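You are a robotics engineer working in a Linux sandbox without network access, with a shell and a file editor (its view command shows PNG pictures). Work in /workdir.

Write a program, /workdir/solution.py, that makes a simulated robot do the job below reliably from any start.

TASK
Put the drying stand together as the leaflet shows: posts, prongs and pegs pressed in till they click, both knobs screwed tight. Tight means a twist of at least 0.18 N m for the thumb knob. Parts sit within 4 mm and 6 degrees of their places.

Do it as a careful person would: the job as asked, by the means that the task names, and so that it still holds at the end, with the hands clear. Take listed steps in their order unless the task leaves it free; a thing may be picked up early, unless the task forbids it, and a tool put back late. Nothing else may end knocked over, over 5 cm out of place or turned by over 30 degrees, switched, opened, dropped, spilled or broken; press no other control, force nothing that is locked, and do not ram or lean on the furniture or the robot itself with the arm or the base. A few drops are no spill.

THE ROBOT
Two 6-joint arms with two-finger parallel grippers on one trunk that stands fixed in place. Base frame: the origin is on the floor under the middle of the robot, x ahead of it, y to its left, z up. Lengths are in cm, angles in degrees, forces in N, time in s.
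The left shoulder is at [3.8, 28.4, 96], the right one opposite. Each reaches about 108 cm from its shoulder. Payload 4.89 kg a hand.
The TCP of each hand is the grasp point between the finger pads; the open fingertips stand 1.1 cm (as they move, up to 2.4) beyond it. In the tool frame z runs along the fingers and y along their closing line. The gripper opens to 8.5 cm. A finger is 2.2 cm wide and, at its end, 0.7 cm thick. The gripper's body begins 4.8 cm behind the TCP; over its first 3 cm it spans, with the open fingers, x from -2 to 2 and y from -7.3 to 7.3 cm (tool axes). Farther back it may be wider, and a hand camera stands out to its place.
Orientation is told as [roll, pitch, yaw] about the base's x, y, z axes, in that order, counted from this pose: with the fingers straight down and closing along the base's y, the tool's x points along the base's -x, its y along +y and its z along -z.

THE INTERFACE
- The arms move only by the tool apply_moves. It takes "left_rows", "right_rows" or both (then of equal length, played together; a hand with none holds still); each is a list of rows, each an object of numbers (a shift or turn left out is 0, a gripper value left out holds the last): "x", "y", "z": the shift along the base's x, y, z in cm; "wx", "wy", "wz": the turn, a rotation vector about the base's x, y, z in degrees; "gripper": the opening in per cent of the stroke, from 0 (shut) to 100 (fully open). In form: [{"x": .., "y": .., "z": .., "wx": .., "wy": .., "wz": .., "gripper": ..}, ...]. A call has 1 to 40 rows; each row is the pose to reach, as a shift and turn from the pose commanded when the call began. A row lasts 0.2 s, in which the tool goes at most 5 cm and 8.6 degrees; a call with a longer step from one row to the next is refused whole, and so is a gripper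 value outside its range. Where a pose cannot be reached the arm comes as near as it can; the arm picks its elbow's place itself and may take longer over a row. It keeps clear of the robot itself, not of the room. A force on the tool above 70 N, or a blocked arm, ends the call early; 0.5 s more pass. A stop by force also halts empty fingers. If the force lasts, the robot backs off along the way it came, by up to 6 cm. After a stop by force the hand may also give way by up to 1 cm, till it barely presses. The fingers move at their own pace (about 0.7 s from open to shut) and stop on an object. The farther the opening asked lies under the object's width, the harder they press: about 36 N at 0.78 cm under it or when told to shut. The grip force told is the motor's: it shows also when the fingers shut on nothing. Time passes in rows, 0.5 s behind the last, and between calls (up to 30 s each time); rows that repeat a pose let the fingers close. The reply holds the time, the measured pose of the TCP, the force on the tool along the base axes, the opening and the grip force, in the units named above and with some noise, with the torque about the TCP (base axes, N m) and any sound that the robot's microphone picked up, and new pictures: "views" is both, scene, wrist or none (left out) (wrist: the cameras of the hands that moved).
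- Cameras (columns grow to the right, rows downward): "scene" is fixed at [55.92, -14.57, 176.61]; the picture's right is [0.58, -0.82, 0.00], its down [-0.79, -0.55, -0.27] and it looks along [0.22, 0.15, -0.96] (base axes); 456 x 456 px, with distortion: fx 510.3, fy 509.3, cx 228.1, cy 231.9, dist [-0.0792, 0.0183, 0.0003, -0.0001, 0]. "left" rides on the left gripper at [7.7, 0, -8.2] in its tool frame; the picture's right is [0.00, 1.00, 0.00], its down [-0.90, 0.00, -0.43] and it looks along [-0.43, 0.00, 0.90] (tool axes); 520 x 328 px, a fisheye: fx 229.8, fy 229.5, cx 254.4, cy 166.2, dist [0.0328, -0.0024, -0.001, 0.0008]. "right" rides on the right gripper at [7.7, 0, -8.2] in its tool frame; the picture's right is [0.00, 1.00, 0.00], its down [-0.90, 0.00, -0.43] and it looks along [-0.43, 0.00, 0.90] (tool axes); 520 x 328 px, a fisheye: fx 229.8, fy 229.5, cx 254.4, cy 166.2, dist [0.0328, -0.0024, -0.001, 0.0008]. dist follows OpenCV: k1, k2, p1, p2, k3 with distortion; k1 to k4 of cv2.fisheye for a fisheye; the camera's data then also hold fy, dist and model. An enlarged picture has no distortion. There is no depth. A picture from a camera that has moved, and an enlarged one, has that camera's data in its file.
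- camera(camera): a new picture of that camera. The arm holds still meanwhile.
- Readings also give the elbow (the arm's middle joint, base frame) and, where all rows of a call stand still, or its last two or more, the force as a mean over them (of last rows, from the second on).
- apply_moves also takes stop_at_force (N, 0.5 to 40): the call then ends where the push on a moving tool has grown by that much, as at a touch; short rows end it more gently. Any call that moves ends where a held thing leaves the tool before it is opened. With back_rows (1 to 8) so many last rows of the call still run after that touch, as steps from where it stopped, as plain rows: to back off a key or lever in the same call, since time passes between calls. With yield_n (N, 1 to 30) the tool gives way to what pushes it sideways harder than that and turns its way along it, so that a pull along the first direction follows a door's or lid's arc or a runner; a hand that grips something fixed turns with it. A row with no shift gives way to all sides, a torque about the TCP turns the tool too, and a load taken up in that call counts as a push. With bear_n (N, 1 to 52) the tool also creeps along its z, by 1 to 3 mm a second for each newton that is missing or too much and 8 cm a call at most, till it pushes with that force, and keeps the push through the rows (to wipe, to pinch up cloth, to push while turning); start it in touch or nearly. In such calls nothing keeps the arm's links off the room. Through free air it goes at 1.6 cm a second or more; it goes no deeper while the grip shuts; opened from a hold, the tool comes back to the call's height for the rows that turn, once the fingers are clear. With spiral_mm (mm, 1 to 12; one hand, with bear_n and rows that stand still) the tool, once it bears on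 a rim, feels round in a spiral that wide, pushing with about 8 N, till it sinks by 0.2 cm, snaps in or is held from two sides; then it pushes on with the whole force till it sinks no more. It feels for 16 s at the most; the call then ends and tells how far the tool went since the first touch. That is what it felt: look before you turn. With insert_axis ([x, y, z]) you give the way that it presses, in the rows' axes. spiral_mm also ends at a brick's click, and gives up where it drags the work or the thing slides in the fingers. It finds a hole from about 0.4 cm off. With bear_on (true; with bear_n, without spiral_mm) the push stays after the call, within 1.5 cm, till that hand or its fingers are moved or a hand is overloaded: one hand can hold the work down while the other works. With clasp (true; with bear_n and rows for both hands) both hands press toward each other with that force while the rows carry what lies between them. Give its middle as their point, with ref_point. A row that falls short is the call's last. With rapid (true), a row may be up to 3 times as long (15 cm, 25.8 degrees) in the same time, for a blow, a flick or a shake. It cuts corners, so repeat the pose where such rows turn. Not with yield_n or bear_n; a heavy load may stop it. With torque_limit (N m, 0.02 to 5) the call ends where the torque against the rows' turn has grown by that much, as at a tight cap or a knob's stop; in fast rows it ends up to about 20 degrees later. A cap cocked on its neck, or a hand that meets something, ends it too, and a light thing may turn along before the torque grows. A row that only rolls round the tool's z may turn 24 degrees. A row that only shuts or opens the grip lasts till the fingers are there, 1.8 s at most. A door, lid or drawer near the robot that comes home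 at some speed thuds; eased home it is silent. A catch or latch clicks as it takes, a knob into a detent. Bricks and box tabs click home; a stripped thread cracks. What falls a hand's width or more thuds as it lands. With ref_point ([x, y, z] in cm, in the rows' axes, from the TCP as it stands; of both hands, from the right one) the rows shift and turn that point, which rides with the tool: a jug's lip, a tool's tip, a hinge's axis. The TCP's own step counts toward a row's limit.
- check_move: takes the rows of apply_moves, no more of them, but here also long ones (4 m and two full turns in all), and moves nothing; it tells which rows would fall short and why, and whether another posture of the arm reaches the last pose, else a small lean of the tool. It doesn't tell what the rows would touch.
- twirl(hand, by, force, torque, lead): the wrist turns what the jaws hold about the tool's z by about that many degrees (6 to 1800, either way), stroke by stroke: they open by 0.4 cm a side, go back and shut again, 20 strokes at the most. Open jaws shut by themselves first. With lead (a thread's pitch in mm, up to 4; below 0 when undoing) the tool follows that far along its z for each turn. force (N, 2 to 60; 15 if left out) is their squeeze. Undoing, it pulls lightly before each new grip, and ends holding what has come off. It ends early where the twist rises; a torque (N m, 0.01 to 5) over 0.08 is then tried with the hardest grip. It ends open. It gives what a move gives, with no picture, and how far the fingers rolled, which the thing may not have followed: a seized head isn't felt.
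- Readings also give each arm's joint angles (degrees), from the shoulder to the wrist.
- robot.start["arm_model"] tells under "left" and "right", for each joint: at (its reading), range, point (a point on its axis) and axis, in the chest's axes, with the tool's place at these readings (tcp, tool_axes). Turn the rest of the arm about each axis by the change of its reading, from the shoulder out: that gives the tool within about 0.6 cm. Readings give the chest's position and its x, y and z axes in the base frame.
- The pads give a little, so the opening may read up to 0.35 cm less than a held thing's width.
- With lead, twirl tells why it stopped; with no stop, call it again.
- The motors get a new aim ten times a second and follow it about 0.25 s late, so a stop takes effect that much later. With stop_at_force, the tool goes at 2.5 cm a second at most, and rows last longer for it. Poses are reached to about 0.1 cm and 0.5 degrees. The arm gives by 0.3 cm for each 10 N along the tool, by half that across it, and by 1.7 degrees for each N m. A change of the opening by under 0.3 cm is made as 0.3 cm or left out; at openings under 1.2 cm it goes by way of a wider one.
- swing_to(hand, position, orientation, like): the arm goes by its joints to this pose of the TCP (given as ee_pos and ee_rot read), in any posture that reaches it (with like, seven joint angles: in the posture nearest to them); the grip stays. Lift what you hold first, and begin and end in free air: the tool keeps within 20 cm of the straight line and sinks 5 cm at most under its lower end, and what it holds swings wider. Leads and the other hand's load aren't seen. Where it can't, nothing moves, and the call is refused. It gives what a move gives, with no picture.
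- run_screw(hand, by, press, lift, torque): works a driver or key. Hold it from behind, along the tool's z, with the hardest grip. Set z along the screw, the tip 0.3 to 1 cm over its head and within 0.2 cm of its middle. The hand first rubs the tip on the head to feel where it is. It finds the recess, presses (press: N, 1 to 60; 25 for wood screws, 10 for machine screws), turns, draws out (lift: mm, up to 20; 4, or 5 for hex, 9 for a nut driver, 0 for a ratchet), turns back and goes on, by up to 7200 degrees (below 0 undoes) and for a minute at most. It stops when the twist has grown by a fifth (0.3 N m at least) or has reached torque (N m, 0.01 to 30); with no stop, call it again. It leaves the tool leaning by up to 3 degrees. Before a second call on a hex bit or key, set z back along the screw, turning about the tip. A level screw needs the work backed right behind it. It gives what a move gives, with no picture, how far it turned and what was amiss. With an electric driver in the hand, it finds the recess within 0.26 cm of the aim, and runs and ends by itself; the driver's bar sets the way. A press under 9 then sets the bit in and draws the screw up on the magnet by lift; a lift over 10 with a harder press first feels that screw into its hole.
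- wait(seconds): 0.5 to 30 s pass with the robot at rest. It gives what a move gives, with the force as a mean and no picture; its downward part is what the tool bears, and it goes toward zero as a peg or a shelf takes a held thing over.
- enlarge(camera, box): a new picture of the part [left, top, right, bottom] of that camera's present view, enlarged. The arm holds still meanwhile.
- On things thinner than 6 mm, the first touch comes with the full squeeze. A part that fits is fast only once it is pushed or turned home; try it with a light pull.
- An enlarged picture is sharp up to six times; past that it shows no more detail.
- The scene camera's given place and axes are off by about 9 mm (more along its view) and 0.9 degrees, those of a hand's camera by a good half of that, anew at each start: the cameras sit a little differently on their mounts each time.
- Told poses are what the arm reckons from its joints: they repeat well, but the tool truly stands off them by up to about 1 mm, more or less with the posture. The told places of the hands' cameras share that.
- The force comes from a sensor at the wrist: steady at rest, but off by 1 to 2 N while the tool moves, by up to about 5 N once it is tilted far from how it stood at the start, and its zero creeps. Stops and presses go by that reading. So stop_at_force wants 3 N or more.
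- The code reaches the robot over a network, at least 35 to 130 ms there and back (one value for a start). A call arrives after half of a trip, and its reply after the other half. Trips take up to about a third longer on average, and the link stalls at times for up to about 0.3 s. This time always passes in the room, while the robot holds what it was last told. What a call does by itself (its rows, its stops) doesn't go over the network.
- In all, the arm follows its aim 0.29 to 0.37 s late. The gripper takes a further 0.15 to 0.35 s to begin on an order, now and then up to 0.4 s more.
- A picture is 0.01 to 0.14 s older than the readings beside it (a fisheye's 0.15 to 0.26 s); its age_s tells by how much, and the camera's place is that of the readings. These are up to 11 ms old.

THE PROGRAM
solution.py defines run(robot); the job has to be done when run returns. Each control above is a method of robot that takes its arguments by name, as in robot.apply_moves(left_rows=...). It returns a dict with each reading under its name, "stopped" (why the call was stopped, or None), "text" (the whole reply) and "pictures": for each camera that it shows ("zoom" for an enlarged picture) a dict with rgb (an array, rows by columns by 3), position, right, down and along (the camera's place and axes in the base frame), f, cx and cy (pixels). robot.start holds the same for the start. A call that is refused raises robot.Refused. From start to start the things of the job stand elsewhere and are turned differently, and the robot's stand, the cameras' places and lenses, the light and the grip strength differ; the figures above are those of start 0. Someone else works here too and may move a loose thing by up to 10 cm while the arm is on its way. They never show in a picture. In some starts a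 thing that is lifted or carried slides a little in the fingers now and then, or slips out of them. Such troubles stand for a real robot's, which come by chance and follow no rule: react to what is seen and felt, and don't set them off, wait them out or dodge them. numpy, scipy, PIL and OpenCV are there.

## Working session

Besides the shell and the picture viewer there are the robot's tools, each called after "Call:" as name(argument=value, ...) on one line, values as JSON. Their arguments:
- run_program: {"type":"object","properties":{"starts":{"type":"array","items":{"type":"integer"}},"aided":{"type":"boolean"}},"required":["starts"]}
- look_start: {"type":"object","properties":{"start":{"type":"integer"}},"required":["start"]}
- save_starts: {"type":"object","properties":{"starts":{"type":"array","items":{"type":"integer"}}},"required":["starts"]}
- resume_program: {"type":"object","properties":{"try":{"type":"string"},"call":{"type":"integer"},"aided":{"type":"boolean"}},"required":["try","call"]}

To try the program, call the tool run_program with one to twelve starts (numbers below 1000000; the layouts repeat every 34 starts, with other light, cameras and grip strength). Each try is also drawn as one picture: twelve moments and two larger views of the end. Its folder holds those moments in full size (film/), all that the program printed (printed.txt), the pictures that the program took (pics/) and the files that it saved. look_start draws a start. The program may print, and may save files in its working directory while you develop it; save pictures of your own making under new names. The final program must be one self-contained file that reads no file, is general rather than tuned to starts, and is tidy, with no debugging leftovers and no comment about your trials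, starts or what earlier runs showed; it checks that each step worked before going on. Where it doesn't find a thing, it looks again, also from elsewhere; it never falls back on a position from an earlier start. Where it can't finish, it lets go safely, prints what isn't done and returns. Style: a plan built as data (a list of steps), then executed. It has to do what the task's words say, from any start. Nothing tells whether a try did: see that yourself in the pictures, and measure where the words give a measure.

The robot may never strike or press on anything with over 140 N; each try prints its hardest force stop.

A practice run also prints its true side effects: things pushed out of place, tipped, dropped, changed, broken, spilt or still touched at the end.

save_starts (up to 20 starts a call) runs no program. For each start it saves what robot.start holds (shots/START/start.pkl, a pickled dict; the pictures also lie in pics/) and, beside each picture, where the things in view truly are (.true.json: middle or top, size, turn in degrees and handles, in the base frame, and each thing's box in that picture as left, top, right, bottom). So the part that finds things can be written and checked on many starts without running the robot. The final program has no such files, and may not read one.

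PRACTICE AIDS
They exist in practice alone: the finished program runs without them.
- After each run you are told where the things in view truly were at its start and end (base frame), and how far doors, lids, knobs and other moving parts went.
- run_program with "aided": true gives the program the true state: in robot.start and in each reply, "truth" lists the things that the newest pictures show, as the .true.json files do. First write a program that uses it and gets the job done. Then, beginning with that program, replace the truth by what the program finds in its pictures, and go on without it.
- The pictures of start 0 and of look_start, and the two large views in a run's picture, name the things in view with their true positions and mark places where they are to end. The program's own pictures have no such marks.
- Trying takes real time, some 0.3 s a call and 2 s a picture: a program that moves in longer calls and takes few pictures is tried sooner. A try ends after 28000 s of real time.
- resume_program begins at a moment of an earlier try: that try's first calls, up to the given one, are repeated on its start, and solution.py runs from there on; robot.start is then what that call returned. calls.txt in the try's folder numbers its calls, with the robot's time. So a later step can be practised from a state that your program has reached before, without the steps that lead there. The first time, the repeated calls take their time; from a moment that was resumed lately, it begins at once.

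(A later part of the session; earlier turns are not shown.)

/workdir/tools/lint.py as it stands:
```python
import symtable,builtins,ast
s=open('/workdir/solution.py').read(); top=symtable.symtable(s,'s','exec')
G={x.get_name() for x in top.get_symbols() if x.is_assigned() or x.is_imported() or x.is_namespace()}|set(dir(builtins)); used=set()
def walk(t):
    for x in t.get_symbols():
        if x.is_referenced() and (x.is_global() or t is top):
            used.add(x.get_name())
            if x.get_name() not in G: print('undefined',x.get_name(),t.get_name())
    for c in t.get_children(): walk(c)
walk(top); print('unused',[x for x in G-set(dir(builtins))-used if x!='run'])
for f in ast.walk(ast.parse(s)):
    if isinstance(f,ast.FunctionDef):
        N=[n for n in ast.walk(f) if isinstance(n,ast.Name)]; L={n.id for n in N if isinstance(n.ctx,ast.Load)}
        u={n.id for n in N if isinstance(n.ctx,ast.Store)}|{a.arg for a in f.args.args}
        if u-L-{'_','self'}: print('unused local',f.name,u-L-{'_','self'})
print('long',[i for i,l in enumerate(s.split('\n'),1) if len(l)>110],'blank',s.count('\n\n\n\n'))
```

View /workdir/pics/ev1.png

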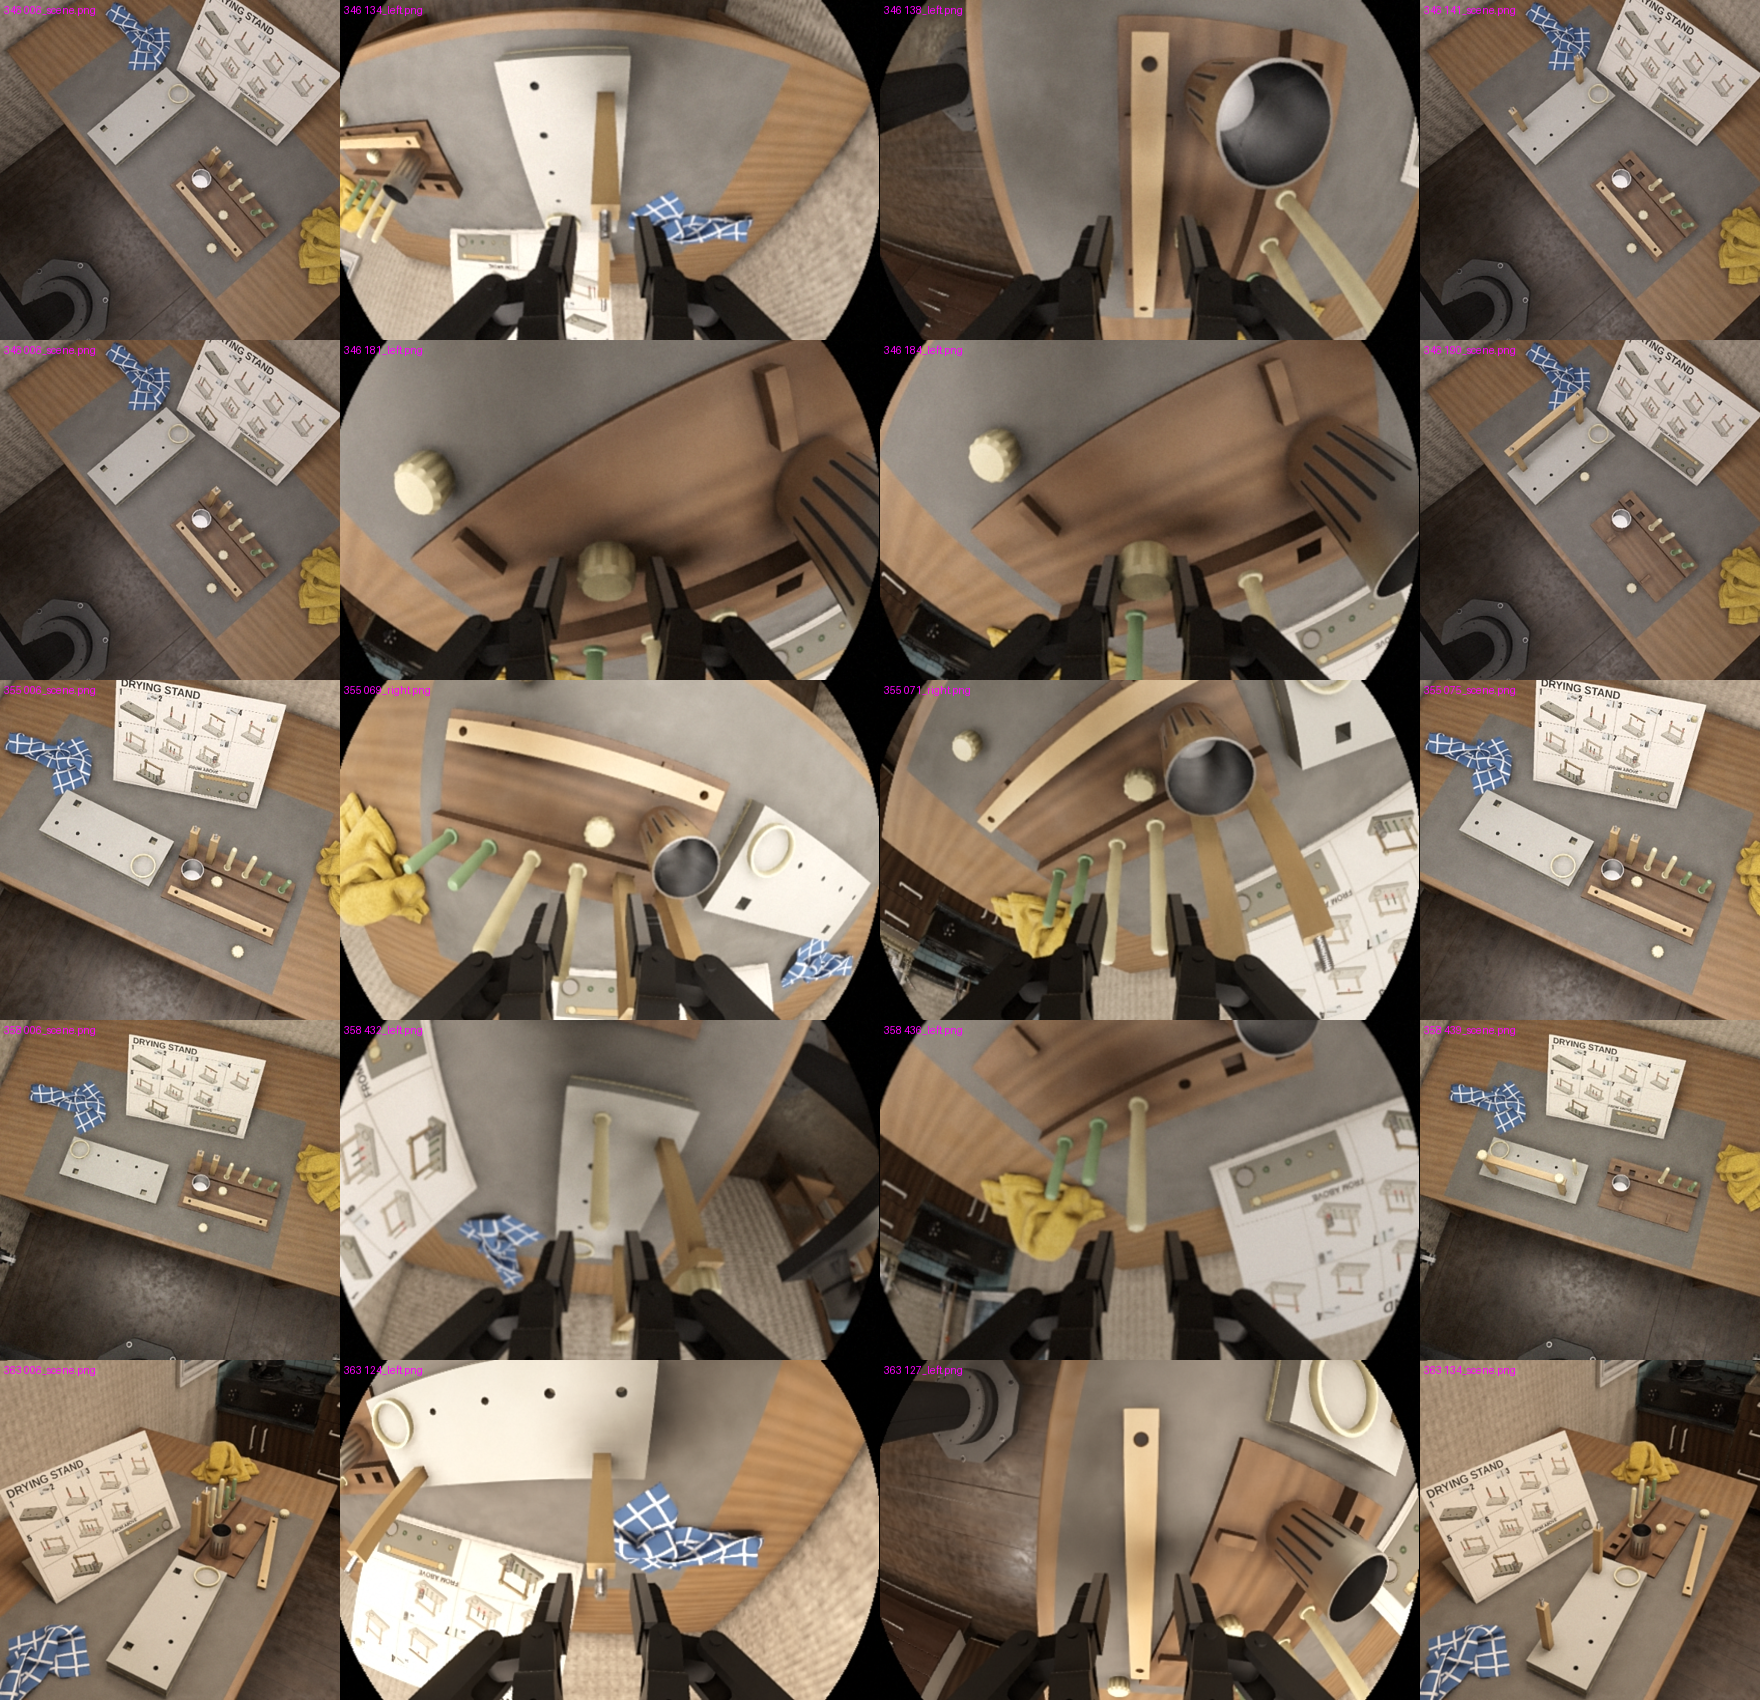

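View /workdir/pics/ev2.png

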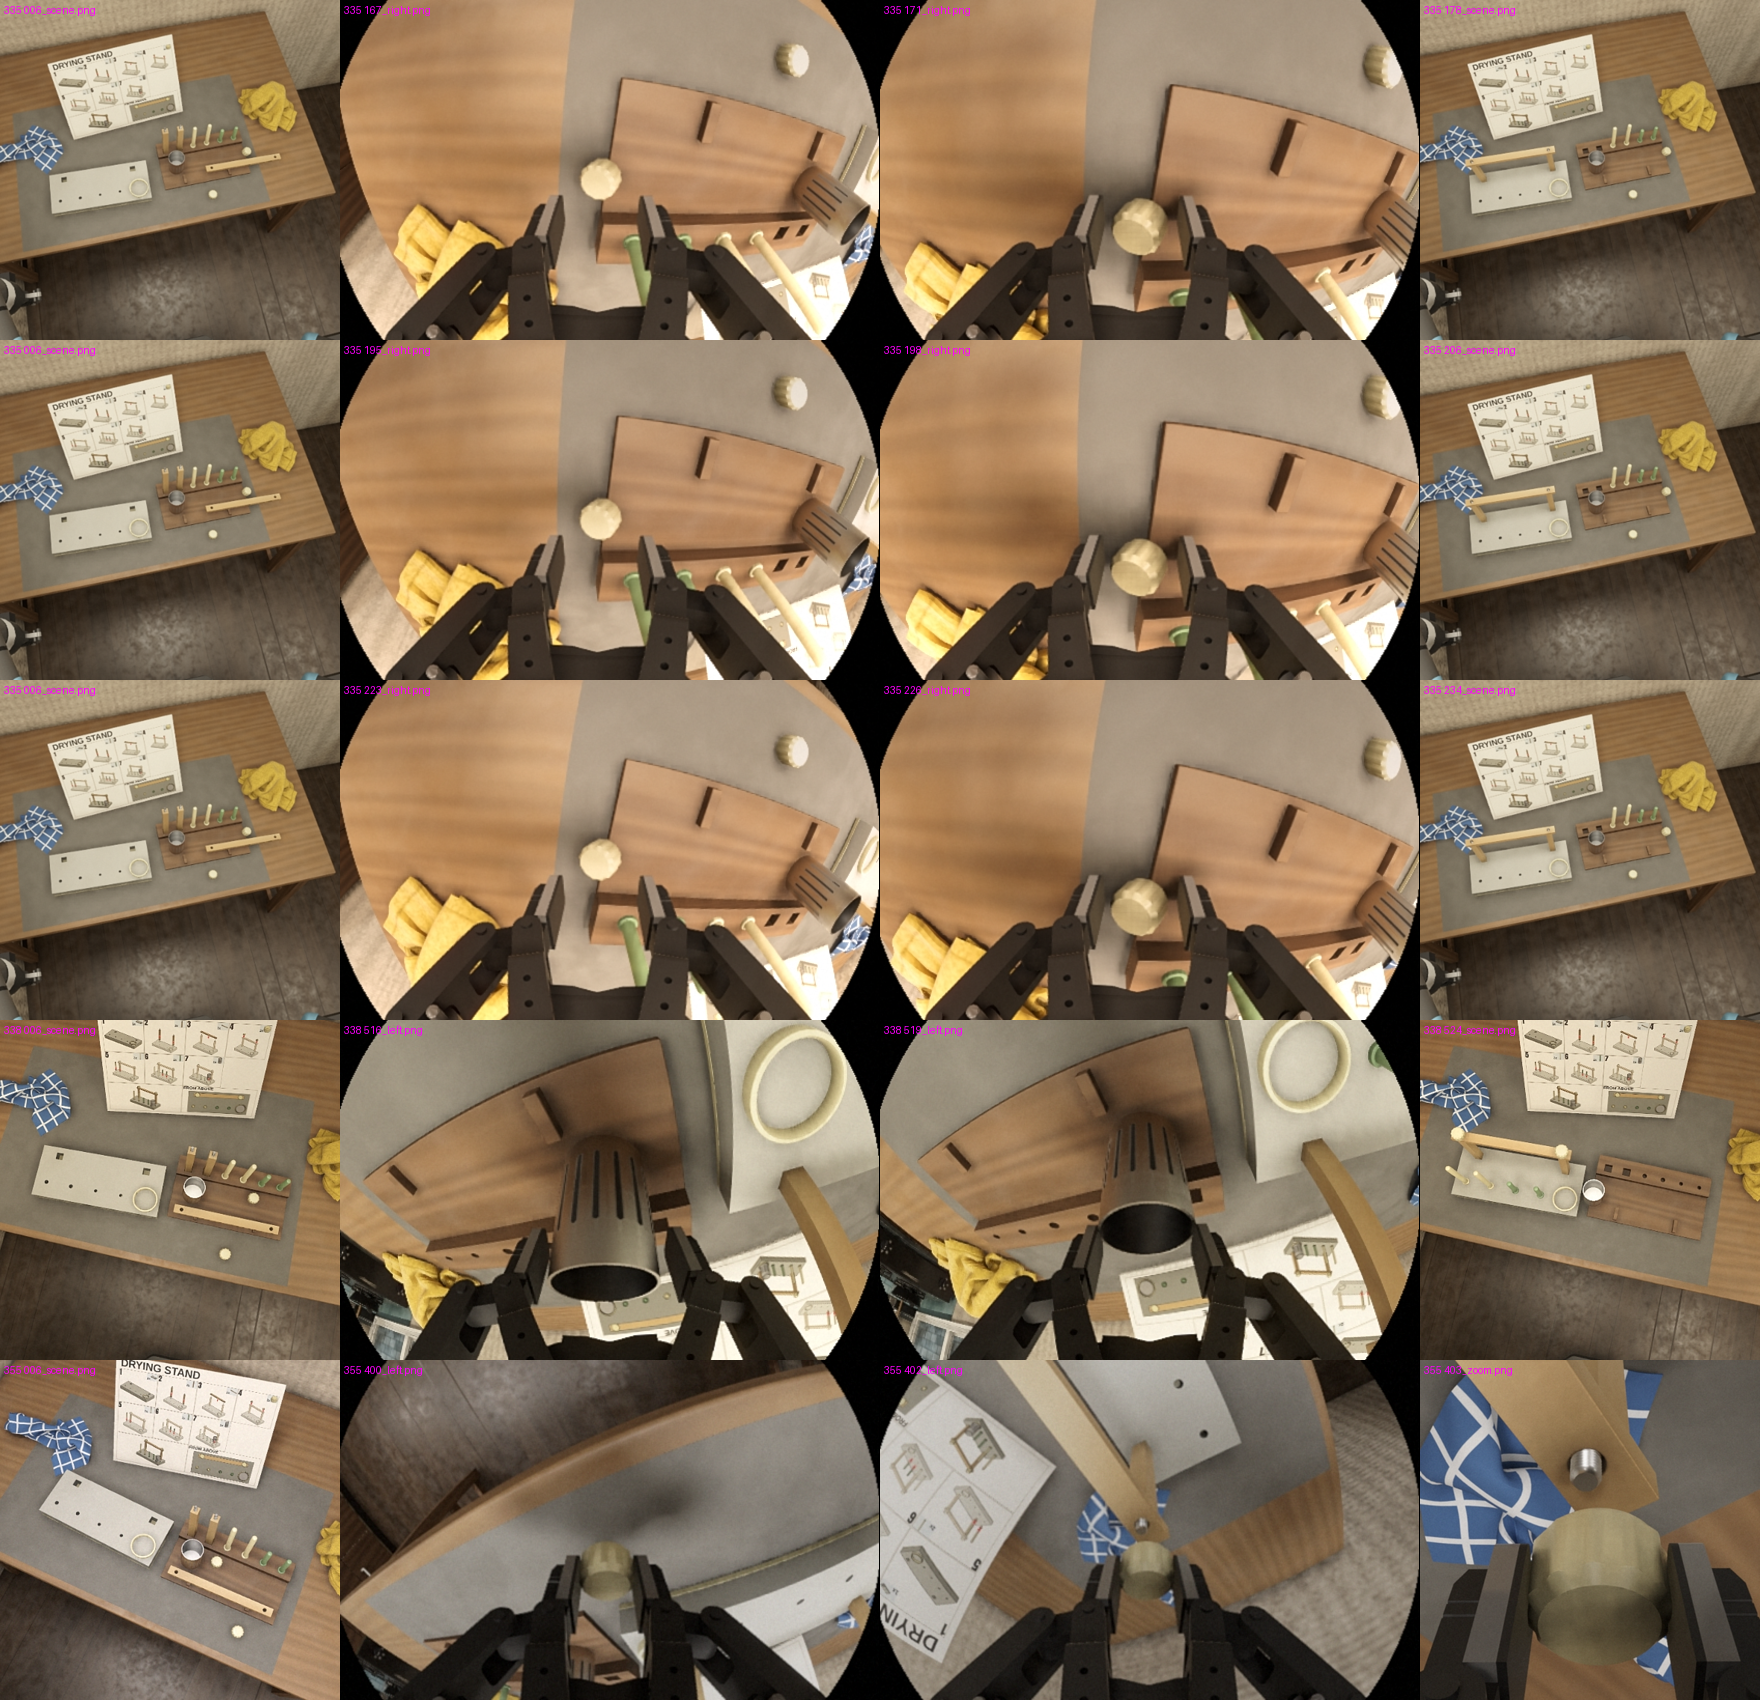

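```bash
cd /workdir; sed -n 160,176p runs/032_start335/calls.txt | tr '\n' ';'; echo; cat runs/032_start*/printed.txt | sort | uniq -c; grep -nE "open\(|pickle|truth|aided|import |#.*(start|trial|run )" solution.py | head -20; python tools/lint.py; sed -n 1,24p solution.py; cmp solution.py runs/032_start338/solution.py && echo "same as the file that was run"
```

```text
160 378.2 s apply_moves;161 378.3 s camera;162 381.5 s apply_moves;163 381.5 s camera;164 385.2 s apply_moves;165 385.3 s camera;166 392.3 s apply_moves;167 393.4 s apply_moves;168 393.5 s camera;169 395.3 s apply_moves;170 398.6 s apply_moves;171 398.7 s camera;172 400.8 s apply_moves;173 402.1 s apply_moves;174 403.7 s apply_moves;175 407.4 s apply_moves;176 409.5 s apply_moves;
     12 The drying stand is put together.
7:import itertools
8:import re
9:from dataclasses import dataclass, field, replace
10:from functools import cached_property
11:from typing import Callable
13:import cv2
14:import numpy as np
15:from scipy import ndimage
16:from scipy.optimize import least_squares
17:from scipy.spatial.transform import Rotation
unused ['RIDGE_TOP', 'rectangle']
unused local press_home {'step'}
long [] blank 0
"""Assemble the drying stand in the order of its leaflet.

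Every thing is a small solid model.  The models are found in the pictures by colour and fitted
to their edges; they also serve as the obstacles for planning grips and paths.  Lengths are in
cm, angles in degrees, forces in N, and poses are 4 x 4 matrices in the robot's base frame.
"""
import itertools
import re
from dataclasses import dataclass, field, replace
from functools import cached_property
from typing import Callable

import cv2
import numpy as np
from scipy import ndimage
from scipy.optimize import least_squares
from scipy.spatial.transform import Rotation

# ---------------------------------------------------------------------------- geometry

UP = np.array([0.0, 0.0, 1.0])
TOOL_DOWN = np.diag([-1.0, 1.0, -1.0, 1.0])


same as the file that was run
```

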